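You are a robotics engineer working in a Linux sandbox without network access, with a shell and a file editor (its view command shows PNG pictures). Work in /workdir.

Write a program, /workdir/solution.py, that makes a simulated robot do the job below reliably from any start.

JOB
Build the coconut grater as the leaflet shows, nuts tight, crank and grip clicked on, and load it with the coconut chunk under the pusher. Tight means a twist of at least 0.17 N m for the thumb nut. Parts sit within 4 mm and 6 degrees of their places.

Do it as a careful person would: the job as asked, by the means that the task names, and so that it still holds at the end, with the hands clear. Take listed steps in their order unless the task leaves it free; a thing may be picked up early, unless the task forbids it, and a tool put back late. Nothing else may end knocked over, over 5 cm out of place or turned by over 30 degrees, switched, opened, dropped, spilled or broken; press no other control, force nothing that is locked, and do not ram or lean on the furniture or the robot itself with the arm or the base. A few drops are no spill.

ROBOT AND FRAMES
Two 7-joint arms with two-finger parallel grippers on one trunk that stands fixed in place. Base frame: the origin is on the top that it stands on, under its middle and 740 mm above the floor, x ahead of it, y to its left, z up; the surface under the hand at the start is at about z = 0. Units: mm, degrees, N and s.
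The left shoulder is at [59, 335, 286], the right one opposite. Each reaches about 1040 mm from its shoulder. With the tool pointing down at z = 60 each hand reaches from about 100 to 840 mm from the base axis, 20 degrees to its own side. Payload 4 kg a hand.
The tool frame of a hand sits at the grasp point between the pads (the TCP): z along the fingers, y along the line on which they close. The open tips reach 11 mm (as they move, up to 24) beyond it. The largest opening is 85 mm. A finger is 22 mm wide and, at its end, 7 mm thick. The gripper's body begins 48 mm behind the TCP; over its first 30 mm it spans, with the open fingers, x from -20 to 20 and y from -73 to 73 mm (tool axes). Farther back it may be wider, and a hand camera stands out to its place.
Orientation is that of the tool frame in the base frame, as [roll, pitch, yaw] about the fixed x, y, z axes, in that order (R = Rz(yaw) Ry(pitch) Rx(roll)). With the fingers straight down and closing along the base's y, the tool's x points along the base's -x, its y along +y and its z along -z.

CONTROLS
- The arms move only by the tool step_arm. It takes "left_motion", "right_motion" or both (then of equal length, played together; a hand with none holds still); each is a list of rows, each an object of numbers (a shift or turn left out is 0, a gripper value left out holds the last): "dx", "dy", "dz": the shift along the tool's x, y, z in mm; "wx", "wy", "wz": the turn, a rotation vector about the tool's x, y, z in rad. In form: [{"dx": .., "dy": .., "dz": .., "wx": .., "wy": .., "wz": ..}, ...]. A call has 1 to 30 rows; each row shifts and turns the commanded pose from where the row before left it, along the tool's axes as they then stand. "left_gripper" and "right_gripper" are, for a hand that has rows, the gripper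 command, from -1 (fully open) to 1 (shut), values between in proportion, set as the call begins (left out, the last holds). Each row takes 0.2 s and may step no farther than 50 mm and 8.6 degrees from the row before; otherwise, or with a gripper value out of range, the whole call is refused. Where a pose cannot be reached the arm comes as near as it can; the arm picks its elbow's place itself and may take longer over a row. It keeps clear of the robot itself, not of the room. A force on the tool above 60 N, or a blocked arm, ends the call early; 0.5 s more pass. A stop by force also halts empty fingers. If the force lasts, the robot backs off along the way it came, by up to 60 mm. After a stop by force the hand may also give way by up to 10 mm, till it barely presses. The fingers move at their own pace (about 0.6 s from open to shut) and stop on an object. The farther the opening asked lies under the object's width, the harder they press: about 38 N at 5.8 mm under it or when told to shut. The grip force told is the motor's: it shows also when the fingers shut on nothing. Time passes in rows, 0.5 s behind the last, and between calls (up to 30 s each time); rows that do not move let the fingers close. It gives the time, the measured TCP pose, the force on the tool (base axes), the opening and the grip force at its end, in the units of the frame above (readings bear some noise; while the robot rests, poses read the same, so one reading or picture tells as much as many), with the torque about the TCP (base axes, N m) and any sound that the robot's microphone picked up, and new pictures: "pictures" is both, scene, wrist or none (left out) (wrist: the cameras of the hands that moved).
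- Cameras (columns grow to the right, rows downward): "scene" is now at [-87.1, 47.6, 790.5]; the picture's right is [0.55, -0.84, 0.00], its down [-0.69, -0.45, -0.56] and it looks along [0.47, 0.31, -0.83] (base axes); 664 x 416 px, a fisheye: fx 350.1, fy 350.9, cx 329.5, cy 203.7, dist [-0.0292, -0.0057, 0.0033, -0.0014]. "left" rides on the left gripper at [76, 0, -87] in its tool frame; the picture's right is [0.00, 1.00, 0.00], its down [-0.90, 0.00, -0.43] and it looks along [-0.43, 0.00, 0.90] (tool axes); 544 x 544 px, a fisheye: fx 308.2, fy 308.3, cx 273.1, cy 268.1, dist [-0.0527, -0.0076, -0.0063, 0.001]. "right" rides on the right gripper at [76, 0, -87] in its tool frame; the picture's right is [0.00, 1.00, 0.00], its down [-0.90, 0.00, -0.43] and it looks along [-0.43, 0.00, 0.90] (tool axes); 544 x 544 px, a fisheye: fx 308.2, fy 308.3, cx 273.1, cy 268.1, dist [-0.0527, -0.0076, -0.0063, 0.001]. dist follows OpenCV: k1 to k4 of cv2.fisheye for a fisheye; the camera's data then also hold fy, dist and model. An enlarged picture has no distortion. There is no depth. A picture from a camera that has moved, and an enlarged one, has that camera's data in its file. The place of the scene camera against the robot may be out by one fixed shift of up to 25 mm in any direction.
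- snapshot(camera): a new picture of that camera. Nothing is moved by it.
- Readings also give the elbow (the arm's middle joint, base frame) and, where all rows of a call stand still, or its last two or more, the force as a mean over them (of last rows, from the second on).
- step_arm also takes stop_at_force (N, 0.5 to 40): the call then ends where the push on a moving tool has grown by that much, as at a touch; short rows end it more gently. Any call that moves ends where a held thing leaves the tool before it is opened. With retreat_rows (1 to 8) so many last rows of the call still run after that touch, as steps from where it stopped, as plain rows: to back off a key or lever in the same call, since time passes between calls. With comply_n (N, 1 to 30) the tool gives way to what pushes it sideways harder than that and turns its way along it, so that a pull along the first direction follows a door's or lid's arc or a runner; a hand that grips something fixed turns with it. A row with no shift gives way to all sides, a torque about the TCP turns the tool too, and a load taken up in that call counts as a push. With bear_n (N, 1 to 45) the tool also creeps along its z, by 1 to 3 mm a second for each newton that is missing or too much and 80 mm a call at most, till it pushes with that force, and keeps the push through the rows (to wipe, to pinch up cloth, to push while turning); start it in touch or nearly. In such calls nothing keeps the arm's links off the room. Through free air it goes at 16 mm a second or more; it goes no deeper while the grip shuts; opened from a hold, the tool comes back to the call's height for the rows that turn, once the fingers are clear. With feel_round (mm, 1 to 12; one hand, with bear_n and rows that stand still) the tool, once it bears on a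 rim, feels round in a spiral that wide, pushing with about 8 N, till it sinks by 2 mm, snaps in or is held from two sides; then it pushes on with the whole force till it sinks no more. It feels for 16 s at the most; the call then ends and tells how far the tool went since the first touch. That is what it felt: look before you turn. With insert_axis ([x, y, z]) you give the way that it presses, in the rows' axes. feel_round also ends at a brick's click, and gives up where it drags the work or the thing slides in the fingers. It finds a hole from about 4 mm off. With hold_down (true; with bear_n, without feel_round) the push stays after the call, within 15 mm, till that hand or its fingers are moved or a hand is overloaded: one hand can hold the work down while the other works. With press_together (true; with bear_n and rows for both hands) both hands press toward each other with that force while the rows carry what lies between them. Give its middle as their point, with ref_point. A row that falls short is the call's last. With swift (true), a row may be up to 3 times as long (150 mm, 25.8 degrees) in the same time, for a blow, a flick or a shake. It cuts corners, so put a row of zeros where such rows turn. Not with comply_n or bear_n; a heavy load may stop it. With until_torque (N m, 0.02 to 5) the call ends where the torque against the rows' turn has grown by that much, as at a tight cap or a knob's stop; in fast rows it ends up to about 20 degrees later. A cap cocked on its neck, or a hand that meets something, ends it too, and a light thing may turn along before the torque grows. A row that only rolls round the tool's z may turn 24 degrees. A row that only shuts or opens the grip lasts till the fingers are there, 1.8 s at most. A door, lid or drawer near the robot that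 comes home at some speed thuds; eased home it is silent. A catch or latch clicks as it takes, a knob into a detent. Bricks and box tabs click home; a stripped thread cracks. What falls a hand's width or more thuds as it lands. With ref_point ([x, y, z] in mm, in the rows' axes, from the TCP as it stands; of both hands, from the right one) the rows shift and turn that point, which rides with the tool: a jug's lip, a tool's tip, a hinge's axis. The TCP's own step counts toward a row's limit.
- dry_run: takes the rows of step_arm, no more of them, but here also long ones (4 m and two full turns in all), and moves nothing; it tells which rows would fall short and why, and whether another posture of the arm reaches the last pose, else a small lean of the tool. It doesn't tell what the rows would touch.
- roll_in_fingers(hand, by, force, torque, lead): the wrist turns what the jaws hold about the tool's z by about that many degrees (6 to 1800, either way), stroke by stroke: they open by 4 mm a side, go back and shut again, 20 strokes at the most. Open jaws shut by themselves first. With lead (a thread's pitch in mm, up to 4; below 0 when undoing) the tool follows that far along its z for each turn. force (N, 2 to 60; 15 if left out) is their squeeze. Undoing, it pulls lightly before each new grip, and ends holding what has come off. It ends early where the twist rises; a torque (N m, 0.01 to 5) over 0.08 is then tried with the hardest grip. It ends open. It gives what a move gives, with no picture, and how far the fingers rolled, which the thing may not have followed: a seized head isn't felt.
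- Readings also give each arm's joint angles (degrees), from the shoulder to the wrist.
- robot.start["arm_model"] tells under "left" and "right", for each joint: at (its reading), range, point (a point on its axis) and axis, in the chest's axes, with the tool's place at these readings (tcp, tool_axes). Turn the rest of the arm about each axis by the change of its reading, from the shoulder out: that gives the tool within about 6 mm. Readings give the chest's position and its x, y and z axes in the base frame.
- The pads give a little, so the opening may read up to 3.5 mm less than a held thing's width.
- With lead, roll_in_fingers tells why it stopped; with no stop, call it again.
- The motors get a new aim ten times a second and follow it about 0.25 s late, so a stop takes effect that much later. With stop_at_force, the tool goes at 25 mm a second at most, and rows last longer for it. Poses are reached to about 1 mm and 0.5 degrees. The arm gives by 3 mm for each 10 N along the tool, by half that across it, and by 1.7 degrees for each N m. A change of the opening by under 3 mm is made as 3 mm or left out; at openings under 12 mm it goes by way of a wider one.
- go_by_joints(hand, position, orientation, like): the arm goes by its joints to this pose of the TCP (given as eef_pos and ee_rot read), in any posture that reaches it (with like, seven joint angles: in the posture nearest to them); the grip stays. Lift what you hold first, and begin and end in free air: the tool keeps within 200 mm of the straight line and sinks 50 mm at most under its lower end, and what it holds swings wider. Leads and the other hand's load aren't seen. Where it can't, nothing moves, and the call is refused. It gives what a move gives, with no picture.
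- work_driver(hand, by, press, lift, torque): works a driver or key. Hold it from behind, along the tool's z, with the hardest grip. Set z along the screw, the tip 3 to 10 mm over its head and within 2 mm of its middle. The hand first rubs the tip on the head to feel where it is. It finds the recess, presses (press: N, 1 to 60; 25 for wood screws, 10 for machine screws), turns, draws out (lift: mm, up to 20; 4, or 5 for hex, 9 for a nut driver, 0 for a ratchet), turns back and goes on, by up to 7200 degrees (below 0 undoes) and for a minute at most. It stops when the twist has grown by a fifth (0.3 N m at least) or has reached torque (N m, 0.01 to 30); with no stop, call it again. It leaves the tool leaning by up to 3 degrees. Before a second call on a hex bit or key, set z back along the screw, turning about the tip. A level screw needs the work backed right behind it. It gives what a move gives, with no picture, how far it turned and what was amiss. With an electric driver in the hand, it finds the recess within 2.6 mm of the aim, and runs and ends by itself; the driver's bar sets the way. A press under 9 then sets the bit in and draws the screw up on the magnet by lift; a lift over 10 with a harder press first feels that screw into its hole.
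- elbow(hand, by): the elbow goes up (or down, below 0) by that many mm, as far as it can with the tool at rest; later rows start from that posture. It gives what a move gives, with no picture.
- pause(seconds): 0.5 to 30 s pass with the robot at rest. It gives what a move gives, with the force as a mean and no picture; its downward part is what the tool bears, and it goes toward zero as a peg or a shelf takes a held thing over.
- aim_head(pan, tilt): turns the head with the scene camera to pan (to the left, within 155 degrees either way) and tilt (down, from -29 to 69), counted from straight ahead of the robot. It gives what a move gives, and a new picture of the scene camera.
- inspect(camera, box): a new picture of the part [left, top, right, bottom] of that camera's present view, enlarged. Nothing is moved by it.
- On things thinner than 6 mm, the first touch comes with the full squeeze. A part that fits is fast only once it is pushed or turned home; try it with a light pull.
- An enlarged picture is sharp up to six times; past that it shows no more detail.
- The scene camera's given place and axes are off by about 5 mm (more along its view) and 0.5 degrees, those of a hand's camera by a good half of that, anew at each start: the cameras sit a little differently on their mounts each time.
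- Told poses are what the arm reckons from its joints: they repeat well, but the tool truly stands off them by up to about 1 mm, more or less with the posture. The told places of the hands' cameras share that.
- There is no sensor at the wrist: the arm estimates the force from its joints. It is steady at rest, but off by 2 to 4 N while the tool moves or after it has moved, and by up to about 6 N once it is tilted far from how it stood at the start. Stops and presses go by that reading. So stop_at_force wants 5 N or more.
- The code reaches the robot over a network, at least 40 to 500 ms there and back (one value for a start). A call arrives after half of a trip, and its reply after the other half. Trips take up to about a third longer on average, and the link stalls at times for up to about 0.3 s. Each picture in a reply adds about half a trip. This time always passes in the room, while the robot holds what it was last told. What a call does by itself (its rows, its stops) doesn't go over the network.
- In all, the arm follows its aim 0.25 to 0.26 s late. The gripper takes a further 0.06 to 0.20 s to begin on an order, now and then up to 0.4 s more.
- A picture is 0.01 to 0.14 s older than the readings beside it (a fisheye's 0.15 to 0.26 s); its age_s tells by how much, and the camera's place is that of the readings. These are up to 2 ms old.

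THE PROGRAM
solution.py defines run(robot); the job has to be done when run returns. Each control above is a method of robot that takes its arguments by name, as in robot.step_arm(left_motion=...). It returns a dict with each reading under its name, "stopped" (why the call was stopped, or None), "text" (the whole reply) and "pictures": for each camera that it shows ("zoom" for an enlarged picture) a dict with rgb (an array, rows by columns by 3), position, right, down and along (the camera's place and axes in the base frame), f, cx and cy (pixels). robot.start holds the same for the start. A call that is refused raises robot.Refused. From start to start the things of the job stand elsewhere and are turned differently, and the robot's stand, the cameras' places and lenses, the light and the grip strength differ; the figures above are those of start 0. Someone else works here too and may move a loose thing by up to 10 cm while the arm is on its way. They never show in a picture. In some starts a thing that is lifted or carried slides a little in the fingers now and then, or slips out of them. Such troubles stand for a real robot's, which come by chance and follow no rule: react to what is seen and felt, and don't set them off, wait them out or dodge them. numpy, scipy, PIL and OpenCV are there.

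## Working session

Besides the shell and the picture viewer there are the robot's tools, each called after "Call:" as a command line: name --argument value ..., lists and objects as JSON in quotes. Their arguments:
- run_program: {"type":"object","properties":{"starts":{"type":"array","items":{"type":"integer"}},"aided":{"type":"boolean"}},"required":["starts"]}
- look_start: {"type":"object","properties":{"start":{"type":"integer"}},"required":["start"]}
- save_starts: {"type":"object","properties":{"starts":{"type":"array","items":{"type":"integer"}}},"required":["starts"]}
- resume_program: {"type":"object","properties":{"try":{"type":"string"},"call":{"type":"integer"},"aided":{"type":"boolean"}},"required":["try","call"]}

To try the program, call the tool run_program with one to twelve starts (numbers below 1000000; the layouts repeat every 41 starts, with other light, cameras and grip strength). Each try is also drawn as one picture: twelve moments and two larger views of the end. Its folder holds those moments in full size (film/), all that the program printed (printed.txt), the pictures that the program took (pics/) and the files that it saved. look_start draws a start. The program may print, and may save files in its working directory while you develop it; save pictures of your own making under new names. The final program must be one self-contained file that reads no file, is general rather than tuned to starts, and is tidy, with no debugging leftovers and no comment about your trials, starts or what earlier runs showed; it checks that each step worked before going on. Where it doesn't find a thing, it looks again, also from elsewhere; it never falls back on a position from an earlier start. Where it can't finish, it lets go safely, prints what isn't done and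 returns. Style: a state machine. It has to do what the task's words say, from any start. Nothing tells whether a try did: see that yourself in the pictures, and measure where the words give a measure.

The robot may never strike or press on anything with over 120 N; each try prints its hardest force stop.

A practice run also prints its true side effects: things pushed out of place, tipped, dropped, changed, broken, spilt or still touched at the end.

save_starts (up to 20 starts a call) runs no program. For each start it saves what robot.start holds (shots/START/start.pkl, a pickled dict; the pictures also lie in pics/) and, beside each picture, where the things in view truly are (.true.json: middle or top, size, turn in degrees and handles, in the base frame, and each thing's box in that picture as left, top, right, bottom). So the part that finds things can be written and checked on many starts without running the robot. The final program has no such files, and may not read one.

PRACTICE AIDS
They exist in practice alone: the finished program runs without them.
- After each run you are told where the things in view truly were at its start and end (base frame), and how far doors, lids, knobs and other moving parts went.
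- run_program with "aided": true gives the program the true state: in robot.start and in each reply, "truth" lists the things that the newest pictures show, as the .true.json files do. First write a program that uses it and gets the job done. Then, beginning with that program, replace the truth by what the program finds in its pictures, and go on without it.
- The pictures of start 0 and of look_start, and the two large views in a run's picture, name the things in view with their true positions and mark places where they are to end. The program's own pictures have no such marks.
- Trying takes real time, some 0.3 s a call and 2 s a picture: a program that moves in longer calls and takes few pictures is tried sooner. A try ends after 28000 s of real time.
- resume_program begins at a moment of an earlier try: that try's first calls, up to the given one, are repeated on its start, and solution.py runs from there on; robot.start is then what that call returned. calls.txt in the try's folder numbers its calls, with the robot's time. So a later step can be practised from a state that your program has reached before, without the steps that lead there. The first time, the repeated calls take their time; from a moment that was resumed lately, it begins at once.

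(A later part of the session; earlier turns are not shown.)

```bash
cd /workdir && cat src/i_choice.py src/g_plan.py
```

```text
# ----------------------------------------------------------------------------
# Choosing which hand takes a part how, and whether it is set down on the way.
# ----------------------------------------------------------------------------

LOOK = shift(0, 0, -105)
HOVER = shift(-20, 0, -65)
LEAD_IN = 9.0
STROKE = 30.0
PAD_CORNERS = Shape(pads(24)).corners
CHUTE_GRASPS = grasps((0, 0, 62), -Z, Y, 41.5, 14, (-30, -45, -15), spare=20, best_tilt=-30)
CRANK_PIN_GRASPS = grasps((0, 0, 16.5), -Y, X, 7.5, 8.5, (15, 30, 45), spare=20, best_tilt=30, side_cost=1.5)

CRAMPED = 12.0
SET_DOWN_PRICE = 6.0
FAILURE_PRICE = 4.0


@dataclass
class Plan:
    """A hand, its grasp, which of the part's like sides it is used on, and the postures at the path's ends.

    spot: the pose in which the part is to be set down. helper: the plan for the other hand to steady the grater.
    """
    arm: Arm
    grasp: Grasp
    turned: np.ndarray
    first: np.ndarray
    last: np.ndarray
    price: float
    spot: np.ndarray = None
    helper: 'Plan' = None


@dataclass
class Ways:
    """Paths of the tool, each for one place of the part, one of its like sides and one of the grasps."""
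    grasps: list
    paths: np.ndarray
    place: np.ndarray
    turned: np.ndarray
    grasp: np.ndarray
    prices: np.ndarray = None

    def priced(self, part, carrying, around, built, spare=(0, -6)):
        """Prices the paths by the room that they leave the hand, and its load between the keys carrying.

        spare: the least room that the hand and the load must keep from the things around.
        """
        self.prices = np.full(len(self.paths), np.inf)
        for k in np.unique(self.grasp):
            grasp, live = self.grasps[k], np.flatnonzero(self.grasp == k)
            hand, load = hand_spheres(grasp.opening), cover(part.kind.solids, inverse(grasp.tool))
            live = live[above_table(self.paths[live], np.concatenate([hand, hand_spheres(grasp.width)])) > 0.3]
            self.prices[live] = grasp.cost / 2
            for spheres, keys, solids, least, wanted in ((hand, slice(None), around, spare[0], 20),
                                                         (hand, slice(None), built, 0, 5),
                                                         (load, carrying, around, spare[1], 10)):
                live = live[np.isfinite(self.prices[live])]
                if len(live):
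                    room = room_for(self.paths[live, keys], spheres, solids)
                    self.prices[live] += 2 * crowding(room - least, wanted - least)
        return self


class Options:
    """The postures in which an arm can follow ways."""

    def __init__(self, arm, ways, solids, helper=None):
        found = postures(arm, ways.paths, ways.prices, solids, 5000)
        self.arm, self.ways, self.helper = arm, ways, helper
        self.path, self.first, self.last, self.price = found.path, found.first, found.last, found.price
        self.place, self.grasp = ways.place[self.path], ways.grasp[self.path]

    def cheapest(self, places=1):
        """The least price for each place and grasp."""
        table = np.full((places, len(self.ways.grasps)), np.inf)
        np.minimum.at(table, (self.place, self.grasp), self.price)
        return table

    def plans(self, onward=0.0, spots=None):
        """The best few plans from where the arm is, at most two for a path."""
        totals = self.price + onward + effort(self.arm.joints[None], self.first)[0]
        chosen = []
        for k in np.argsort(totals)[:200]:
            if np.isfinite(totals[k]) and len(chosen) < 8 and (self.path[chosen] == self.path[k]).sum() < 2:
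                chosen.append(k)
        return [Plan(self.arm, self.ways.grasps[self.grasp[k]], self.ways.turned[self.path[k]], self.first[k], self.last[k],
                     totals[k], None if spots is None else spots[self.place[k]], self.helper) for k in chosen]


def lifted(tool):
    return moved(tool, max(70, 210 - tool[2, 3]) * Z)


def drawn_out(part, tool):
    """Where the tool goes once it has the part: up, or back out of the seat if the part is stuck on its way in."""
    off = part.pose[:3, 3] - part.target[:3, 3] if part.host is not None and part.host.fitted else 1000 * Z
    if np.linalg.norm(np.cross(off, part.way if part.host is None else part.inward)) < 6 and np.linalg.norm(off) < part.travel:
        return moved(tool, -part.inward * (part.travel + LEAD_IN))
    return lifted(tool)


def table_ways(scene, part, grasps, places=None):
    """Paths that take the part from where it lies, or from other places; backward, they put it there."""
    turns = np.array(part.kind.symmetries)
    tools = (part.pose[None] if places is None else places)[:, None, None] @ turns[:, None] @ np.array([g.tool for g in grasps])
    place, side, grasp = np.nonzero((tools[..., 2, 2] < -0.25) & (np.abs(tools[..., 2, 1]) < 0.45))
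    paths = [(T @ LOOK, T, drawn_out(part, T) if places is None else lifted(T)) for T in tools[place, side, grasp]]
    ways = Ways(grasps, np.reshape(paths, (-1, 3, 4, 4)), place, turns[side], grasp)
    return ways.priced(part, slice(1, 3), scene.around(part), scene.built(part))


def fit_path(part, home):
    """The tool's poses for a fitting: hovering, about to enter, letting go, drawn back."""
    before = moved(home, -part.inward * (part.travel + LEAD_IN))
    if part.fastening == 'drops':
        mouth = apply(part.host.pose, part.host.kind.shape.high * Z)[2]
        home = moved(home, max(mouth + 3 - apply(home, PAD_CORNERS)[:, 2].min(), 0) * Z)
    return before @ HOVER, before, home, home @ LOOK


def fit_ways(scene, part, grasps, beside):
    turns = np.array(part.turns or part.kind.symmetries)
    homes = part.target @ turns[:, None] @ np.array([g.tool for g in grasps])
    side, grasp = np.nonzero((homes[..., 2, 2] < 0.1) & [g.fitting for g in grasps])
    paths = np.reshape([fit_path(part, home) for home in homes[side, grasp]], (-1, 4, 4, 4))
    ways = Ways(grasps, paths, np.zeros(len(paths), int), turns[side], grasp)
    ways.priced(part, slice(0, 3), scene.around(part) + beside, scene.built(part), (4, 4))
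    if part.fastening == 'screws':
        ways.paths = np.concatenate([paths, paths[:, 2:3] @ turn(Z, STROKE), paths[:, 2:3] @ turn(Z, -STROKE)], 1)
    return ways


def steady_plans(scene, part, arm):
    """Ways to hold the grater by its chute, leaning away from the crank."""
    hood = scene.hood
    paths = np.array([(hood.ideal @ g.tool @ LOOK, hood.ideal @ g.tool) for g in CHUTE_GRASPS])
    count = len(paths)
    ways = Ways(CHUTE_GRASPS, paths, np.zeros(count, int), np.tile(np.eye(4), (count, 1, 1)), np.arange(count))
    ways.priced(hood, slice(0, 2), scene.around(part), Solids())
    return Options(arm, ways, scene.around(part) + scene.built(part)).plans()


def handle_arc(grip):
    """How far the crank's handle is from where it hangs, at steps on its way there."""
    crank = grip.host
    places = [(crank.pose @ turn(Z, -angle) @ grip.seat)[:3, 3] for angle in np.linspace(0, crank.swung, 7)]
    return np.array(places) - places[-1]


def swing_ways(scene, beside):
    """Paths that take the crank by its handle and lead it round, the hand not turning, till it hangs."""
    grip, crank = scene.grip, scene.grip.host
    grasps = [g for g in grip.kind.grasps if g.fitting] if grip.fitted else CRANK_PIN_GRASPS
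    turns = np.array(grip.kind.symmetries)
    tools = grip.ideal @ turns[:, None] @ np.array([g.tool for g in grasps])
    side, grasp = np.nonzero(tools[..., 2, 2] < 0.1)
    arcs = [[moved(T, offset) for offset in handle_arc(grip)] for T in tools[side, grasp]]
    paths = np.array([(arc[0] @ LOOK, *arc[::2], arc[-1] @ LOOK) for arc in arcs])
    ways = Ways(grasps, paths, np.zeros(len(paths), int), turns[side], grasp)
    built = scene.built(crank).add(crank.pose, crank.kind.solids[:1])
    return ways.priced(grip, slice(1, 5), scene.around() + beside, built, (4, 0))


def free_places(scene, part):
    """Poses in which the part could lie on free patches of the table."""
    cells = GRID[::6, ::6][(scene.area & (GRID[..., 0] > 60))[::6, ::6]]
    solids = scene.around(part) + scene.workspace() + Solids(balls=[np.append(scene.due.middle, 90)] * (part is not scene.due))
    room = solids.clearance(cells[:, None] + np.array([10, 60, 150])[:, None] * Z, np.zeros(3), 200) - part.kind.shape.radius
    merit = np.where(room > 10, np.minimum(room, 85) - 0.06 * np.linalg.norm(cells - (340, 0, 0), axis=1), -np.inf)
    places = []
    for _ in range(3):
        if np.isfinite(merit.max()):
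            cell = cells[merit.argmax()]
            merit[np.linalg.norm(cells - cell, axis=1) < 160] = -np.inf
            for rest in part.kind.rests:
                period = 360 / len(part.kind.symmetries) if abs(rest[2, 2]) > 0.99 else 360
                places += [pose(cell) @ turn(Z, yaw) @ rest for yaw in np.arange(0, period, 45)]
    return np.reshape(places, (-1, 4, 4))


class Planner:
    """Finds the ways to handle one part."""

    def __init__(self, scene, part, arms):
        self.scene, self.part, self.arms = scene, part, arms
        self.due = part is scene.due
        self.later = scene.ahead(part)

    def other(self, arm):
        return self.arms[arm is self.arms[0]]

    def options(self, arm, ways):
        other = self.other(arm)
        return Options(arm, ways, self.scene.around(self.part) + self.scene.built(self.part) + arm_solids(other, other.rest))

    def at_grater(self, scene, arm, make_ways, steadied):
        """The options for work on the grater, on ways made to pass the other hand, which steadies it if that is asked."""
        part, other = scene.parts[self.scene.parts.index(self.part)], self.other(arm)
        helpers = steady_plans(scene, part, other)[::2] if steadied else [None]
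        tried = []
        for helper in helpers or [None]:
            beside = arm_solids(other, other.rest, *((helper.first, helper.last) if helper else ()))
            ways = make_ways(beside)
            ways.prices += helper.price / 2 if helper else 0.0 if helpers else np.inf
            tried.append(Options(arm, ways, scene.around(part) + scene.built(part) + beside, helper))
            if tried[-1].cheapest().min() < CRAMPED / 2:
                break
        return min(tried, key=lambda options: options.cheapest().min())

    def fittings(self, arm, grasps):
        """The options for fitting the part when it is due."""
        part = self.later.parts[self.scene.parts.index(self.part)]
        return self.at_grater(self.later, arm, partial(fit_ways, self.later, part, grasps), part.fastening == 'clicks')

    def swing_plans(self):
        """Ways to lead the crank round, the best first."""
        plans = [plan for arm in self.arms for plan in self.at_grater(self.scene, arm, partial(swing_ways, self.scene), True).plans()]
        return sorted(plans, key=lambda plan: plan.price + plan.arm.resting)

    def penalties(self, arm):
        """For each grasp, a price for the times that it has failed with this arm."""
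        return np.array([FAILURE_PRICE * sum(side == arm.side and g is grasp for side, g in self.part.failures)
                         for grasp in self.part.kind.grasps])

    def stops(self):
        """Poses to set the part down in, the price of going on from each, and the prices of each arm and grasp there."""
        grasps, places = self.part.kind.grasps, free_places(self.scene, self.part)
        ways = table_ways(self.scene, self.part, grasps, places)
        there = np.array([self.options(arm, ways).cheapest(len(places)) for arm in self.arms])
        fitting = np.array([self.fittings(arm, grasps).cheapest() + self.penalties(arm) for arm in self.arms])
        fitting = fitting if self.due else np.minimum(fitting, 40)
        onward = SET_DOWN_PRICE + (there + fitting).min((0, 2))
        again = (there + onward[:, None]).min(1, keepdims=True, initial=np.inf)
        return places, SET_DOWN_PRICE + (there + np.minimum(fitting, again)).min((0, 2)), there

    def fetchings(self):
        ways = table_ways(self.scene, self.part, self.part.kind.grasps)
        return [self.options(arm, ways) for arm in self.arms]

    def fetch_price(self):
        return min(options.cheapest().min() for options in self.fetchings())

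    def fetch_plans(self):
        """Ways to fetch the part from which the job can go on, the best first."""
        fetchings, plans = self.fetchings(), []
        for fetch in fetchings:
            fetch.price += self.penalties(fetch.arm)[fetch.grasp] + (0.0 if self.other(fetch.arm).resting else 0.7)
            if self.part is self.scene.base:
                plans += fetch.plans()
            elif self.due and len(fetch.path):
                fitting, onward = self.fittings(fetch.arm, self.part.kind.grasps), np.full(len(fetch.path), np.inf)
                for k in np.intersect1d(fetch.grasp, fitting.grasp):
                    a, b = fetch.grasp == k, fitting.grasp == k
                    onward[a] = (effort(fetch.last[a], fitting.first[b]) + fitting.price[b]).min(1)
                plans += fetch.plans(onward)
        cramped = min((plan.price for plan in plans), default=np.inf) > CRAMPED
        if cramped and not self.part.fitted and any(len(fetch.path) for fetch in fetchings):
            _, onward, there = self.stops()
            for fetch, prices in zip(fetchings, there):
                plans += fetch.plans((prices + onward[:, None]).min(0, initial=np.inf)[fetch.grasp])
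        return sorted(plans, key=lambda plan: plan.price)

    def carry_plans(self, arm, grasp):
        """Ways to fit or set down the part that the arm holds, the best first."""
        plans = self.fittings(arm, [grasp]).plans() if self.due and grasp.fitting else []
        if not plans or plans[0].price > CRAMPED / 2 + SET_DOWN_PRICE:
            places, onward, _ = self.stops()
            for fall in (0, 7, 15):
                ways = table_ways(self.scene, self.part, [grasp], shift(0, 0, fall) @ places)
                ways.paths = ways.paths[:, ::-1]
                putting = self.options(arm, ways)
                plans += putting.plans(np.minimum(onward, 100)[putting.place], places)
                if plans:
                    break
        return sorted(plans, key=lambda plan: plan.price)


def building_price(scene, arms, base):
    """The price of the hardest sideways fitting with the base at that pose, were no loose part in the way."""
    scene = scene.ahead(scene.base)
    scene.move(scene.base, base)
    for part in scene.parts[1:]:
        part.pose = None
    worst = 0.0
    for part in scene.parts[:0:-1]:
        if abs((part.host.ideal[:3, :3] @ part.way)[2]) < 0.5 and np.isfinite(worst):
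            planner = Planner(scene, part, arms)
            worst = max(worst, min(planner.fittings(arm, part.kind.grasps).cheapest().min() for arm in arms))
    return worst


def better_base(scene, arms):
    """A pose close by for the base, if the grater can hardly be built where it stands."""
    base = scene.base
    best, least = None, building_price(scene, arms, base.pose) - SET_DOWN_PRICE
    if least < CRAMPED - SET_DOWN_PRICE:
        return None
    poses = np.array([moved(base.pose @ turn(Z, yaw), reach * level(way)) for yaw in (0, 12, -12, 24, -24)
                      for reach, way in [(0, 0)] + [(r, w) for r in (20, 40) for w in range(0, 360, 45)]])
    fixed = scene.furniture + scene.clutter
    sides = np.array([(40, -140, 40, 0), (200, 0, 80, 0), (230, 0, 200, 0)])
    room = sum(fixed.clearance(placed(point[None], poses), np.zeros(1), 90) for point in sides)
    paths = np.stack([np.tile(base.pose, (len(poses), 1, 1)), poses], 1)
    plate = cover(base.kind.solids[:1], np.eye(4))
    room -= np.where(room_for(paths, plate, fixed) > 2, 0, np.inf) + 25 * (room_for(paths, plate, scene.around()) < 2)
    for T in poses[np.argsort(-room)[:8]]:
        price = building_price(scene, arms, T)
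        if price < least:
            best, least = T, price
    return best


def in_the_way(scene, goal):
    """The loose parts that the base would run into on its way to that pose."""
    path, plate = np.array([[scene.base.pose, goal]]), cover(scene.base.kind.solids[:1], np.eye(4))
    return [part for part in scene.parts if not part.fitted and room_for(path, plate, scene.solids(lambda p: p is part))[0] < 2]


def cornered(scene, part, arms):
    """Tells whether the grater, as it grows, will shut in a part that is still easy to take."""
    later = scene.ahead(part)
    then = Planner(later, later.parts[scene.parts.index(part)], arms).fetch_price()
    part.checked = then < CRAMPED or part.moves >= 2
    return not part.checked and Planner(scene, part, arms).fetch_price() + SET_DOWN_PRICE < then


def blockers(scene, part, arms):
    """The loose parts that stand near a part or its seat: first those whose removal alone makes way."""
    def distance(other):
        return min(np.linalg.norm((other.middle - point)[:2]) for point in (part.middle, part.target[:3, 3] - 60 * part.inward))

    near = sorted((p for p in scene.parts if not p.fitted and p is not part and p.moves < 3 and distance(p) < 200), key=distance)
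    for other in near:
        trial = scene.ahead(part)
        trial.parts[scene.parts.index(other)].pose = None
        if Planner(trial, trial.due, arms).fetch_plans():
            yield other
    yield from (other for other in near if not other.moves)


# ----------------------------------------------------------------------------
# Postures for a path of the tool, and the way from posture to posture.
# ----------------------------------------------------------------------------

@dataclass
class Postures:
    """Postures from which an arm can follow paths: which path, the joints at its ends, the price."""
    path: np.ndarray
    first: np.ndarray
    last: np.ndarray
    price: np.ndarray


def sweep(paths, stride=14.0):
    """Paths (count, keys, 4, 4) with poses added between their keys, which differ little in turn."""
    legs = []
    for k in range(paths.shape[1] - 1):
        A, B = paths[:, k, None], paths[:, k + 1, None]
        count = math.ceil(np.linalg.norm((B - A)[..., :3, 3], axis=-1).max() / stride) + 1
        legs.append(A + np.linspace(0, 1, count)[:, None, None] * (B - A))
    return np.concatenate(legs, 1)


def placed(spheres, tools):
    return spheres[:, :3] @ np.swapaxes(tools[..., :3, :3], -1, -2) + tools[..., None, :3, 3]


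def room_for(paths, spheres, solids):
    """The least clearance of spheres that ride along each path."""
    centres = placed(spheres, sweep(paths))
    return solids.clearance(centres.reshape(-1, len(spheres), 3), spheres[:, 3], 25).reshape(len(paths), -1).min(1)


def above_table(paths, spheres):
    return (placed(spheres, paths)[..., 2] - spheres[:, 3]).min((1, 2))


def arm_clearance(chain, tools, links, solids):
    """How far the links are from the room and the table, and the hand from the upper arm."""
    hand = placed(np.array([(0, 0, -20, 0), (0, 0, -120, 0), (70, 0, -130, 0)]), tools)
    own = np.linalg.norm(hand[:, :, None] - links[:, None, :3], axis=3).min((1, 2)) - 125
    return np.minimum.reduce([solids.clearance(links, chain.radii), (links[..., 2] - chain.radii).min(1), own])


def postures(arm, paths, prices, solids, most):
    """Finds and prices the postures for the cheapest paths."""
    chain, prices = arm.chain, np.where(arm.shuns(paths).any(1), np.inf, prices)
    chosen = np.argsort(prices)[:most]
    chosen = chosen[np.isfinite(prices[chosen])]
    if not len(chosen):
        return Postures(chosen, np.zeros((0, 7)), np.zeros((0, 7)), np.zeros(0))
    index, joints = chain.seeds(paths[chosen, 0])
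    path, first, price = chosen[index], None, np.zeros(len(index))
    for k in range(paths.shape[1] if len(path) else 0):
        joints, arrived, links = chain.track(joints, paths[path, k])
        here = chain.strain(joints) + crowding(arm_clearance(chain, paths[path, k], links, solids) - 8, 45)
        price = np.maximum(price, np.where(arrived & (chain.margin(joints) > 6), here, np.inf))
        first = joints if first is None else first
    good = np.isfinite(price)
    return Postures(path[good], (joints if first is None else first)[good], joints[good], price[good] + prices[path[good]])


def effort(a, b):
    """A price for the joint travel from each of the postures a to each of b."""
    return (np.abs(a[:, None] - b) * (1.0, 1.0, 0.8, 0.8, 0.4, 0.5, 0.25)).sum(2) * 0.3


def leg_prices(arm, starts, ends, solids):
    """Prices moves of the joints from starts to ends; one that the robot would not make directly is barred."""
    chain, spheres = arm.chain, arm.spheres()
    count = int(np.clip(np.abs(ends - starts).max() * 10, 8, 30))
    shares = np.linspace(0, 1, count)[:, None]
    joints = starts[:, None] + shares * (ends - starts)[:, None]
    tools, points, _ = chain.forward(joints.reshape(-1, 7))
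    centres = placed(spheres, tools)
    clearance = np.minimum.reduce([solids.clearance(centres, spheres[:, 3]), (centres[..., 2] - spheres[:, 3]).min(1),
                                   arm_clearance(chain, tools, chain.link_spheres(points), solids)])
    clearance = clearance.reshape(len(starts), count)
    at_ends = clearance[:, :1] + shares.T * (clearance[:, -1:] - clearance[:, :1])
    needed = np.minimum(at_ends - 5, 20)
    way = tools[:, :3, 3].reshape(len(starts), count, 3)
    stray = np.linalg.norm(way - (way[:, :1] + shares * (way[:, -1:] - way[:, :1])), axis=2).max(1)
    sink = np.minimum(way[:, 0, 2], way[:, -1, 2]) - way[..., 2].min(1)
    price = 1 + 0.3 * np.abs(ends - starts).max(1) + 6 * (np.maximum(1 - clearance / 50, 0) ** 2).mean(1)
    return np.where((clearance > needed).all(1) & (stray < 170) & (sink < 35), price, np.inf)


def waypoints(arm, start, goal):
    """Postures between two others, with the hand raised or drawn toward the free middle of the room."""
    chain = arm.chain
    shares = np.linspace(0, 1, 5)[:, None]
    joints = start + shares * (goal - start)
    tools = chain.forward(joints)[0]
    line = tools[0, :3, 3] + shares * (tools[-1, :3, 3] - tools[0, :3, 3])
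    middle = np.array([360, 0.45 * chain.points[0, 1], 430])
    raised = np.column_stack([line[:, :2], np.maximum(line[:, 2] + 90, 350)])
    targets = np.tile(tools, (3, 1, 1))
    targets[:, :3, 3] = np.concatenate([raised, (raised + middle) / 2, np.tile(middle, (5, 1))])
    found, arrived, _ = chain.track(np.tile(joints, (3, 1)), targets, 8)
    found = np.concatenate([joints[1:-1], found[arrived]])
    return found[chain.margin(found) > 8]


def route(arm, start, goal, solids):
    """The postures by which the arm gets from start to goal, or None."""
    if leg_prices(arm, start[None], goal[None], solids)[0] < 3.2:
        return [goal]
    nodes = np.concatenate([start[None], waypoints(arm, start, goal), goal[None]])
    prices = np.full((len(nodes),) * 2, np.inf)
    prices[0, 1:] = leg_prices(arm, np.tile(start, (len(nodes) - 1, 1)), nodes[1:], solids)
    prices[1:-1, -1] = leg_prices(arm, nodes[1:-1], np.tile(goal, (len(nodes) - 2, 1)), solids)
    if min(prices[0, -1], (prices[0] + prices[:, -1]).min()) > 6:
        for k in range(1, len(nodes) - 1):
            prices[k, 1:-1] = leg_prices(arm, np.tile(nodes[k], (len(nodes) - 2, 1)), nodes[1:-1], solids)
    totals, before = dijkstra(np.where(np.isfinite(prices), prices, 0), indices=0, return_predecessors=True)
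    if not np.isfinite(totals[-1]):
        return None
    way = [len(nodes) - 1]
    while before[way[0]] > 0:
        way.insert(0, before[way[0]])
    return list(nodes[way])


def room_toward(arm, ends, solids, begin=0.0):
    """The room that the arm keeps on short straight moves of its tool, from a share of the way on."""
    joints, arrived, links = arm.chain.track(np.tile(arm.joints, (len(ends), 1)), ends, 6)
    paths, spheres = np.stack([arm.tool + begin * (ends - arm.tool), ends], 1), arm.spheres()
    room = np.minimum.reduce([room_for(paths, spheres, solids), above_table(paths, spheres),
                              arm_clearance(arm.chain, ends, links, solids)])
    return np.where(arrived & (arm.chain.margin(joints) > 6), room, -np.inf)


def peek(arm, part, solids):
    """A pose close by from which the camera sees the host's peg, past the fingers and the part in them."""
    middle = part.host.pose @ shift(*part.peg_middle) @ swing(Z, part.way)
    spots = apply(middle, [12 * level(a) + z * part.travel * Z for a in range(0, 360, 45) for z in (-0.5, 0, 0.5)])
    screens = np.concatenate([arm.screens(), apply(part.held, part.kind.shape.triangles)])
    offsets = np.array([(x, y, 0) for x in (0, -30, -60) for y in (0, 35, -35, 70, -70)])
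    tools = np.array([arm.tool @ shift(*offset) for offset in offsets])
    room = room_toward(arm, tools, solids)
    merit = np.where(room >= min(room[0], 8) - 1, -0.001 * np.linalg.norm(offsets, axis=1), -np.inf)
    for k, T in enumerate(tools):
        camera = T @ arm.camera
        ray = middle[:3, 3] - camera[:3, 3]
        merit[k] += unhidden(apply(inverse(T), spots), arm.camera[:3, 3], screens).mean() \
            - 0.003 * angle_between(ray, -Z) - (angle_between(ray, camera[:3, 2]) > 40)
    return tools[merit.argmax()]


def vantages(arm, target, distance, slants):
    """Tool poses from which the camera sees a point clear of the fingers, priced by how far off the slants they are."""
    ways = [Z] + [apply(turn(level(a), tilt), Z) for tilt in (15, 30, 45, 58) for a in range(0, 360, 30)]
    tools = [tool_pose(target + distance * way, -way, level(roll)) @ turn(X, -19) @ inverse(arm.camera)
             for way in ways for roll in range(0, 360, 45)]
    return np.array(tools), np.repeat([(min(angle_between(way, s) for s in slants) / 15) ** 2 for way in ways], 8)


def arm_solids(arm, *all_joints, margin=0.0):
    """The room that an arm takes up in these postures."""
    chain = arm.chain
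    hand = np.array([(0, 0, -5, 36), (0, 34, -62, 40), (0, -34, -62, 40), (0, 0, -115, 52), (0, 0, -160, 52),
                     (85, 0, -104, 32), (64, 0, -158, 52)], float)
    tools, points, _ = chain.forward(np.array(all_joints))
    centres = np.concatenate([chain.link_spheres(points), placed(hand, tools)], 1)
    radii = np.concatenate([chain.radii, hand[:, 3]]) + margin
    return Solids(balls=[np.append(centre, radius) for posture in centres for centre, radius in zip(posture, radii)])
```

```bash
cd /workdir && cat src/h2_survey.py | sed -n 120,225p; cat dev/hook.py dev/build.py dev/states.py dev/ed.py
```

```text
    @property
    def middle(self):
        return apply(self.pose, self.kind.shape.middle)

    def clashes(self, other):
        """Tells whether the two would stand in one another."""
        balls = cover(self.kind.solids, self.pose)
        return Solids().add(other.pose, other.kind.solids).clearance(balls[None, :, :3], 0.4 * balls[:, 3])[0] < 0


def looks(view, colour, points):
    """Tells which of the points may have that colour."""
    light, red, yellow = view.sample(view.project(points), 0.9).T
    light = light - np.median(view.smooth(0.9)[::8, ::8, 0])
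    pale = (red > -8) & (red < 24) & (yellow < 28) & (light > -45)
    return {'green': red < -8, 'white': pale, 'steel': pale,
            'brass': ((yellow > 45) & (light > -70)) | (pale & (light > 25)),
            'wood': (red > 12) & (red < 48) & (yellow > 26) & (yellow < 60) & (light > -60),
            'brown': (red > 25) & (yellow < 50)}[colour]


def merit_of(view, kind, T, score):
    """Joins the match of a part's edges with that of its colours."""
    points = kind.shape.skin(apply(inverse(T), view.eye))
    points = points[view.shows(view.project(apply(T, points))) & unhidden(apply(T, points), view.eye, view.screens)]
    if len(points) < 40:
        return 0.0
    right = np.zeros(len(points), bool)
    for colour, start in kind.paints:
        right = np.where(points[:, 2] >= start, looks(view, colour, apply(T, points)), right)
    return score / kind.par * min(right.mean() / (0.25 if colour == 'steel' else 0.45), 1)


def on_table(kind, T, slack, turn_slack):
    """The spread for locate of a part that lies on the table."""
    return slack, slack, 0.5, 0, 0, 0 if kind.turned and abs(T[2, 2]) > 0.99 else turn_slack


def plate_blobs(view, base, known):
    """The points of the base's plate at which a picture shows something that is neither green nor one of the known bodies."""
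    points = apply(base, np.stack(np.meshgrid(np.arange(-90, 91, CELL), np.arange(-54, 55, CELL), [PLATE]), -1)[:, :, 0])
    hidden = cv2.dilate(shadow(view, known) | shadow(view, view.screens), disc(3 * view.scale(base[:3, 3])))
    u, v = np.moveaxis(np.clip(view.project(points).round().astype(int), 0, view.size - 1), -1, 0)
    odd = view.shows(view.project(points)) & (hidden[v, u] == 0) & ~looks(view, 'green', points.reshape(-1, 3)).reshape(u.shape)
    count, labels = cv2.connectedComponents(binary_opening(odd, np.ones((2, 2))).astype(np.uint8))
    return [points[labels == k] for k in range(1, count) if (labels == k).sum() >= 12]


def placements(view, kind, rest, blob):
    """The best few poses of a kind of part, resting that way, to account for a blob."""
    shape, floor = kind.shape, blob[0, 2]
    pitch = 2 * CELL if shape.radius > 60 else CELL
    around = np.concatenate([blob, *(blob + 9 * level(a) for a in range(0, 360, 60))])
    cells = np.unique(np.round(around / pitch), axis=0) * pitch
    spots = view.eye + (cells - view.eye) * (1 - apply(rest, shape.middle)[2] / (view.eye[2] - floor))
    spots[:, 2] = floor
    spots = np.roll(spots[np.linalg.norm(spots - spots.mean(0), axis=1).argsort()], len(spots) // 2, 0)
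    lever = np.linalg.norm(apply(rest, shape.corners)[:, :2], axis=1).max()
    period = 360 / len(kind.symmetries) if abs(rest[2, 2]) > 0.99 else 360
    count = 1 if kind.turned and period < 360 else math.ceil(math.radians(period) * lever / (1.3 * pitch))
    best, chosen = [], []
    for yaw in np.arange(count) * period / count:
        poses = np.tile(turn(Z, yaw) @ rest, (len(spots), 1, 1))
        poses[:, :3, 3] += spots
        merit = scan(view, shape, poses, 0.6 * pitch, 110)
        best.append((merit.max(), poses[merit.argmax()]))
    best.sort(key=lambda entry: -entry[0])
    for merit, T in best:
        if len(chosen) < 3 and merit > 0.85 * best[0][0] and all(gap(T, other)[1] > 25 for other in chosen):
            chosen.append(T)
    return chosen, 0.7 * pitch, math.degrees(0.7 * pitch / lever)


def recognise(view, blob, wanted):
    """The sighting that best accounts for a blob, from pairs of a kind and a way to rest."""
    blob = blob[view.shows(view.project(blob))]
    sightings = []
    for kind, rest in wanted if len(blob) else ():
        corners = apply(rest, kind.shape.corners)[:, :2]
        coloured = sum(looks(view, colour, blob).sum() for colour, _ in kind.paints) * CELL ** 2
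        if coloured < 0.1 * ConvexHull(corners).volume or np.ptp(blob, axis=0).max() < 0.4 * np.ptp(corners, axis=0).max():
            continue
        poses, slack, turn_slack = placements(view, kind, rest, blob)
        tried = []
        for T in poses:
            T, score = locate([view], kind.shape, T, on_table(kind, T, slack, turn_slack), seeds=2)
            covered = cv2.dilate(shadow(view, [apply(T, kind.shape.corners)]), disc(6 * view.scale(T[:3, 3])))
            share = covered[tuple(view.project(blob).astype(int).T[::-1])].mean()
            tried.append(Sighting(kind, T, merit_of(view, kind, T, score) * min(0.6 + 1.3 * share, 1), share))
        sightings += sorted(tried, key=lambda s: s.merit)[-1:]
    best = max(sightings, key=lambda s: s.merit + 0.1 * s.share + 0.001 * s.kind.shape.radius, default=None)
    if best:
        best.rivals = [s.pose for s in sightings if s is not best and s.kind is best.kind and s.merit > best.merit - 0.2]
    return best


def preference(view, shape, A, B):
    """By how many mm of edge the picture speaks for pose A and against pose B."""
    matches = [match_edges(view, shape, T, 0.8, 900) for T in (A, B)]
    pixels = [view.project(apply(T, m.points)) for T, m in zip((A, B), matches)]
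    apart = np.linalg.norm(pixels[0][:, None] - pixels[1], axis=2) / matches[0].scale
    votes = [((m.weights - 0.45) * (apart.min(1 - k) > 1.6)).sum() for k, m in enumerate(matches)]
    return votes[0] - votes[1]



# ================= dev hook =================
import pickle, base64, traceback, time as _time, zlib, io
from PIL import Image
np.set_printoptions(precision=1,suppress=True,linewidth=200)
DEV=dict(calls=0,pics=0,link=None,verbose=False,truth={},quiet=False)
LOG=open('log.txt','w',buffering=1)
def P(*a): print('[%d %.0fs]'%(DEV['calls'],DEV['link'].readings['time']),*a,file=LOG)
_print=print
def print(*a,**k):
    if k: return _print(*a,**k)
    _print('[%d]'%DEV['calls'],*a); P('!!',*a)
    import sys; e=sys.exc_info()[1]
    if e is not None and not isinstance(e,Mishap): _print(traceback.format_exc()[-700:]); DEV['bugs']=DEV.get('bugs',0)+1
def show(T):
    return '%s rpy%s'%(T[:3,3].round(1),Rotation.from_matrix(T[:3,:3]).as_euler('xyz',degrees=True).round(1))
def delta(A,B):
    return 'd%s r%s'%((B[:3,3]-A[:3,3]).round(1),np.degrees(Rotation.from_matrix(B[:3,:3]@A[:3,:3].T).as_rotvec()).round(1))
_call=Link.call
def call(self,control,**a):
    t0=self.readings['time']; q0={h:np.array(self.readings[h+'_joint angles']) for h in('left','right')}
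    try: r=_call(self,control,**a)
    except Exception as e:
        P('REFUSED',control,str(e)[:150]); raise
    DEV['calls']+=1
    extra=[l[:90] for l in r['text'].split('\n') if not l.startswith(('time','left_','right_','chest','head','left joints','right joints','truth'))]
    if control=='go_by_joints':
        h=a['hand']; q=np.array(r[h+'_joint angles'])
        if DEV['verbose'] or r['stopped'] or abs(q-a['like']).max()>4 or 'heard' in r['text']: P('  go',h,'dq %.0f'%abs(q-q0[h]).max(),'off %.1f'%abs(q-a['like']).max(),q.round(),r[h+'_eef_pos'],extra)
    elif control=='step_arm':
        for h in('left','right'):
          if h+'_motion' in a:
            if DEV['state']=='INSERT':
                arm=DEV['job'].arm; e=(arm.tool-arm.aim)[:3,3]; w=DEV['job'].part.inward; P('  lag',(e-w*(e@w)).round(1),'%.1f'%(e@w),'%.1f deg'%gap(arm.tool,arm.aim)[1])
            if extra or r['stopped'] or DEV['verbose'] or 'stop_at_force' in a or DEV['state'] in('CLICK','TURN_CRANK') or (DEV['state']=='GRASP' and r[h+'_grip_force']>3):
                P('  step',h,len(a[h+'_motion']),{k[-7:]:round(v,2) if isinstance(v,float) else v for k,v in a.items() if 'motion' not in k},r[h+'_eef_pos'],'F',r[h+'_wrist_force'],'w',r[h+'_grip_width'],r[h+'_grip_force'],extra or '')
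    elif control not in('inspect','snapshot','aim_head'):
        h=a.get('hand','left')
        P('  ',control,'pos',r[h+'_eef_pos'],r[h+'_ee_rot'],'w',r[h+'_grip_width'],extra)
    return r
Link.call=call
def overlay(view,items):
    im=view.rgb.copy()
    for shape,T,col in items:
        p,_,s=shape.outline(apply(inverse(T),view.eye),700); w=apply(T,p); w=w[unhidden(w,view.eye,view.screens)]
        for u in view.project(w):
            if 0<=u[0]<im.shape[1]-1 and 0<=u[1]<im.shape[0]-1: im[int(round(u[1])),int(round(u[0]))]=col
    return im
_locate=locate
def near_truth(name,mid):
    ts=[t for t in DEV['link'].readings.get('truth',[]) if t['name'].endswith(name) and 'top' not in t['name'] and 'mill' not in t['name']]
    if not ts: return ''
    t=min(ts,key=lambda t:np.linalg.norm(t['centre']-mid)); return 'err%s y%s t%s'%((mid-t['centre']).round(1),t.get('yaw'),t.get('tilt'))
def locate(views,shape,guess,spread,frame=None,**k):
    T,s=_locate(views,shape,guess,spread,frame,**k); DEV.setdefault('scores',[]).append((T,s))
    job=DEV.get('job'); name=next((p.kind.label for p in job.scene.parts if p.kind.shape.pieces is shape.pieces),'group').split()[-1]
    if not DEV['quiet']:
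        DEV['pics']+=1
        P('  locate',name+('PEG' if shape.focus else ''),'%.2f'%s,delta(guess,T),near_truth(name,apply(T,(shape.low+shape.high)/2)),'#%d'%DEV['pics'])
        Image.fromarray(overlay(views[0],[(shape,T,(0,0,255))])).save('L%03d_%s.jpg'%(DEV['pics'],name),quality=85)
    return T,s
_recognise=recognise
def recognise(view,blob,wanted):
    DEV['quiet']=True; s=_recognise(view,blob,wanted); DEV['quiet']=False; DEV['pics']+=1
    name=s.kind.label.split()[-1] if s else 'none'
    P('  blob',blob.mean(0)[:2].round(),len(blob),name,'%.2f'%s.merit if s else '',near_truth(name,s.middle) if s else '','#%d'%DEV['pics'])
    Image.fromarray(overlay(view,[(s.kind.shape,s.pose,(0,0,255))] if s else [])).save('R%03d_%s.jpg'%(DEV['pics'],name),quality=80)
    return s
_swing=Job.sight_swing
def sight_swing(self,view,crank):
    DEV['quiet']=True; DEV['scores']=[]; r=_swing(self,view,crank); DEV['quiet']=False; DEV['pics']+=1
    P('  swing',r,'%.1f'%crank.swung,' '.join('%.0f:%.0f'%(heading((inverse(crank.ideal)@T)[:3,0]),100*s) for T,s in DEV['scores']),near_truth('crank',crank.middle),'#%d'%DEV['pics'])
    Image.fromarray(overlay(view,[(crank.kind.shape,crank.pose,(0,0,255))])).save('L%03d_swing.jpg'%DEV['pics'],quality=85)
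    return r
Job.sight_swing=sight_swing
_preference=preference
def preference(*a):
    v=_preference(*a); P('  preference %.0f'%v); return v
_merit_of=merit_of
def merit_of(*a):
    v=_merit_of(*a)
    if not DEV['quiet']: P('  merit %.2f'%v)
    return v
def fixed(job):
    d={('cls',k):v for k,v in globals().items() if isinstance(v,type)}
    d['link',]=job.link
    for a in job.arms: d['chain',a.side]=a.chain; d['lens',a.side]=a.lens
    for p in job.scene.parts:
        d['kind',p.kind.label]=p.kind
        for i,g in enumerate(p.kind.grasps): d['grasp',p.kind.label,i]=g
    for i,g in enumerate(CHUTE_GRASPS): d['chute',i]=g
    for i,g in enumerate(CRANK_PIN_GRASPS): d['crankpin',i]=g
    return d
def save_state(job,state):
    ids={id(v):k for k,v in fixed(job).items()}
    class Pk(pickle.Pickler):
        def persistent_id(s,o): return repr(ids[id(o)]) if id(o) in ids else None
    b=io.BytesIO(); Pk(b,2).dump(dict(state=state.name,calls=DEV['calls'],job=vars(job),heard=job.link.heard,readings={k:v for k,v in job.link.readings.items() if k not in('pictures','text')}))
    open('state_%04d_%s.pkl'%(DEV['calls'],state.name),'wb').write(zlib.compress(b.getvalue()))
def load_state(job,data):
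    objs={repr(k):v for k,v in fixed(job).items()}
    class Up(pickle.Unpickler):
        def persistent_load(s,k): return objs[k]
    d=Up(io.BytesIO(zlib.decompress(data))).load(); vars(job).update(d['job']); DEV['calls']=d['calls']; DEV['readings']=d.get('readings'); job.link.heard=d['heard']
    for p,q in zip(job.scene.parts,leaflet()):
        for k in('seat','travel','play','turns','peg'): setattr(p,k,getattr(q,k))
    for a in job.arms: vars(a).setdefault('shunned',[]); vars(a).setdefault('balked',None)
    job.scene.furniture.entries=job.scene.furniture.entries[:3]+STAND.entries+job.scene.furniture.entries[-6:] if len(job.scene.furniture.entries)>3+len(STAND.entries)+6 else job.scene.furniture.entries
    return State[d['state']]
def wrap_states(cls):
    for st in State:
        n=st.name.lower()
        if hasattr(cls,n):
            def make(f,st):
                def g(self):
                    DEV['state']=st.name
                    if st.name in('CHOOSE','GRASP','CARRY','ALIGN','INSERT','SCREW','CLICK','VERIFY','RECOVER','STEADY','SEARCH','FINISH','TURN_CRANK','RELEASE','GO_TO_CRANK'): save_state(self,st)
                    pl=self.plan
                    P(st.name,self.part.kind.label if self.part and st.name not in('CHOOSE','STUDY','SEARCH') else '',
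                      '%s %.1f %s'%(pl.arm.side,pl.price,pl.arm.tool[:3,2].round(2).tolist()) if st.name in('GRASP','ALIGN','SET_DOWN') else '')
                    if DEV.get('stop') and DEV['stop'](self,st): return State.DONE
                    if DEV.get('bugs',0)>1 or self.mishaps>DEV.get('mishaps',9) or _time.process_time()>DEV.get('cpu',900) or self.link.readings['time']>DEV.get('simtime',2600):
                        print('DEV LIMIT'); return State.DONE
                    if st.name=='SEARCH':
                        DEV['searches']=DEV.get('searches',0)+1
                        if DEV['searches']>7: print('DEV LIMIT searches'); return State.DONE
                    return f(self)
                return g
            setattr(cls,n,make(getattr(cls,n),st))
class Resumed:
    def __init__(s,robot,first):
        s.__dict__['r']=robot; s.__dict__['start']={**first,**robot.start,'pictures':first['pictures']}
    def __getattr__(s,n): return getattr(s.r,n)
def run(robot):
    cls=globals().get('DevJob',Job); wrap_states(cls)
    blob=globals().get('BLOB') and pickle.loads(zlib.decompress(base64.b64decode(BLOB)))
    if blob: robot=Resumed(robot,blob['first'])
    else:
        first=dict(robot.start); first['pictures']={k:{**v,'rgb':np.zeros_like(v['rgb'])} for k,v in first['pictures'].items()}; first.pop('truth',None)
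        pickle.dump(first,open('first.pkl','wb'))
    job=cls(robot); DEV['job']=job; DEV['link']=job.link
    if blob: pickle.dump(blob['first'],open('first.pkl','wb'))
    t=_time.process_time()
    try:
        if blob:
            st=load_state(job,blob['state'])
            if hasattr(job,'resumed'): st=job.resumed(st) or st
            job.run(st)
        else: job.run()
    except Exception: print(traceback.format_exc()[-900:])
    P('end; cpu %.0f s'%(_time.process_time()-t)); save_state(job,State.DONE)
    if 'truth' in job.link.readings: audit(job)
def audit(job):
    ts=job.link.call('snapshot',camera='scene').get('truth',[]); sc=job.scene
    b=[t for t in ts if t['name'].endswith('base')]
    if not b: return P('audit: no base')
    B=shift(*b[0]['centre'][:2],0)@turn(Z,b[0]['yaw']); sc.base.pose=B; out=[]
    for p in sc.parts[1:]:
        name=p.kind.label.split()[-1]; c=[t for t in ts if t['name'].endswith(name) and 'top' not in t['name'] and 'mill' not in t['name']]
        if not c or not p.fitted: out.append(name+' ?'); continue
        want=apply(p.ideal,p.kind.shape.middle); t=min(c,key=lambda t:np.linalg.norm(t['centre']-want))
        out.append('%s%s y%.0f t%s'%(name,((t['centre']-want)@B[:3,:3]).round().astype(int).tolist(),wrap(t['yaw']-b[0]['yaw']),t['tilt']))
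    P('audit',' '.join(out).replace(', ',','))
"""build.py [dev|exp.py] [run:start:call[:STATE]]  -> solution.py ; no args = final program"""
import sys,glob,pickle,base64,zlib
src=''.join(open(f).read() for f in sorted(glob.glob('/workdir/src/*.py')))
args=sys.argv[1:]
if args:
    src+=open('/workdir/dev/hook.py').read()
    for a in args:
        if a.endswith('.py'): src+='\n'+open('/workdir/dev/'+a).read()
        elif ':' in a:
            r,s,c,*st=a.split(':'); d=glob.glob(f'/workdir/runs/{int(r):03d}_start{s}')[0]
            f=sorted(glob.glob(f'{d}/state_{int(c):04d}_{st[0] if st else "*"}.pkl'))[0]; print(f)
            blob=dict(first=pickle.load(open(d+'/first.pkl','rb')),state=open(f,'rb').read())
            src+='\nBLOB=%r\n'%base64.b64encode(zlib.compress(pickle.dumps(blob))).decode()
compile(src,'solution.py','exec')
open('/workdir/solution.py','w').write(src); print(len(src.split('\n')),'lines')
exec(open('/workdir/dev/load.py').read()); exec(open('/workdir/dev/fake.py').read())
import zlib,io,re
_h=open('/workdir/dev/hook.py').read()
DEV={}
exec(_h[_h.index('def fixed(job)'):_h.index('def wrap_states')])
_jobs={}
def job_at(fn):
    d=os.path.dirname(fn)
    if d not in _jobs: _jobs[d]=Job(FakeRobot(pickle.load(open(d+'/first.pkl','rb'))))
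    job=_jobs[d]; load_state(job,open(fn,'rb').read()); job.link.readings.update(DEV['readings']); return job
_maps={}
def zmap(d):
    if d not in _maps:
        cs=[int(l.split()[0]) for l in open(d+'/calls.txt') if 'inspect' in l and 'refused' not in l.lower()]
        ps=sorted(glob.glob(d+'/pics/*_zoom.json'),key=lambda f:int(os.path.basename(f).split('_')[0]))
        _maps[d]=dict(zip(cs[len(cs)-len(ps):],ps))
    return _maps[d]
def zoom(d,call,arm):
    f=zmap(d)[call]; j=json.load(open(f)); j['rgb']=np.array(Image.open(f[:-4]+'png').convert('RGB'))
    v=View(j,arm.mount); v.screens=apply(v.told@inverse(arm.camera),arm.screens()); return v
def zooms(d,lo,hi): return [c for c in range(lo,hi+1) if c in zmap(d)]
def call_of(fn): return int(os.path.basename(fn).split('_')[1])
def sub(fn,old,new,count=1):
    s=open('/workdir/src/'+fn).read()
    assert s.count(old)>=1,(fn,old)
    assert count!=1 or s.count(old)==1,(fn,old,s.count(old))
    open('/workdir/src/'+fn,'w').write(s.replace(old,new))
def method(fn,name,new):
    """replace a def (method or function) by new text"""
    import re
    s=open('/workdir/src/'+fn).read()
    ms=list(re.finditer(r'^( *)def %s\('%name,s,re.M)); assert len(ms)==1,(name,len(ms))
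    m=ms[0]; ind=len(m.group(1)); lines=s[m.start():].split('\n'); n=1
    while n<len(lines) and (not lines[n].strip() or len(lines[n])-len(lines[n].lstrip())>ind): n+=1
    while not lines[n-1].strip(): n-=1
    open('/workdir/src/'+fn,'w').write(s[:m.start()]+new.strip('\n')+'\n'+'\n'.join(lines[n:]))
```

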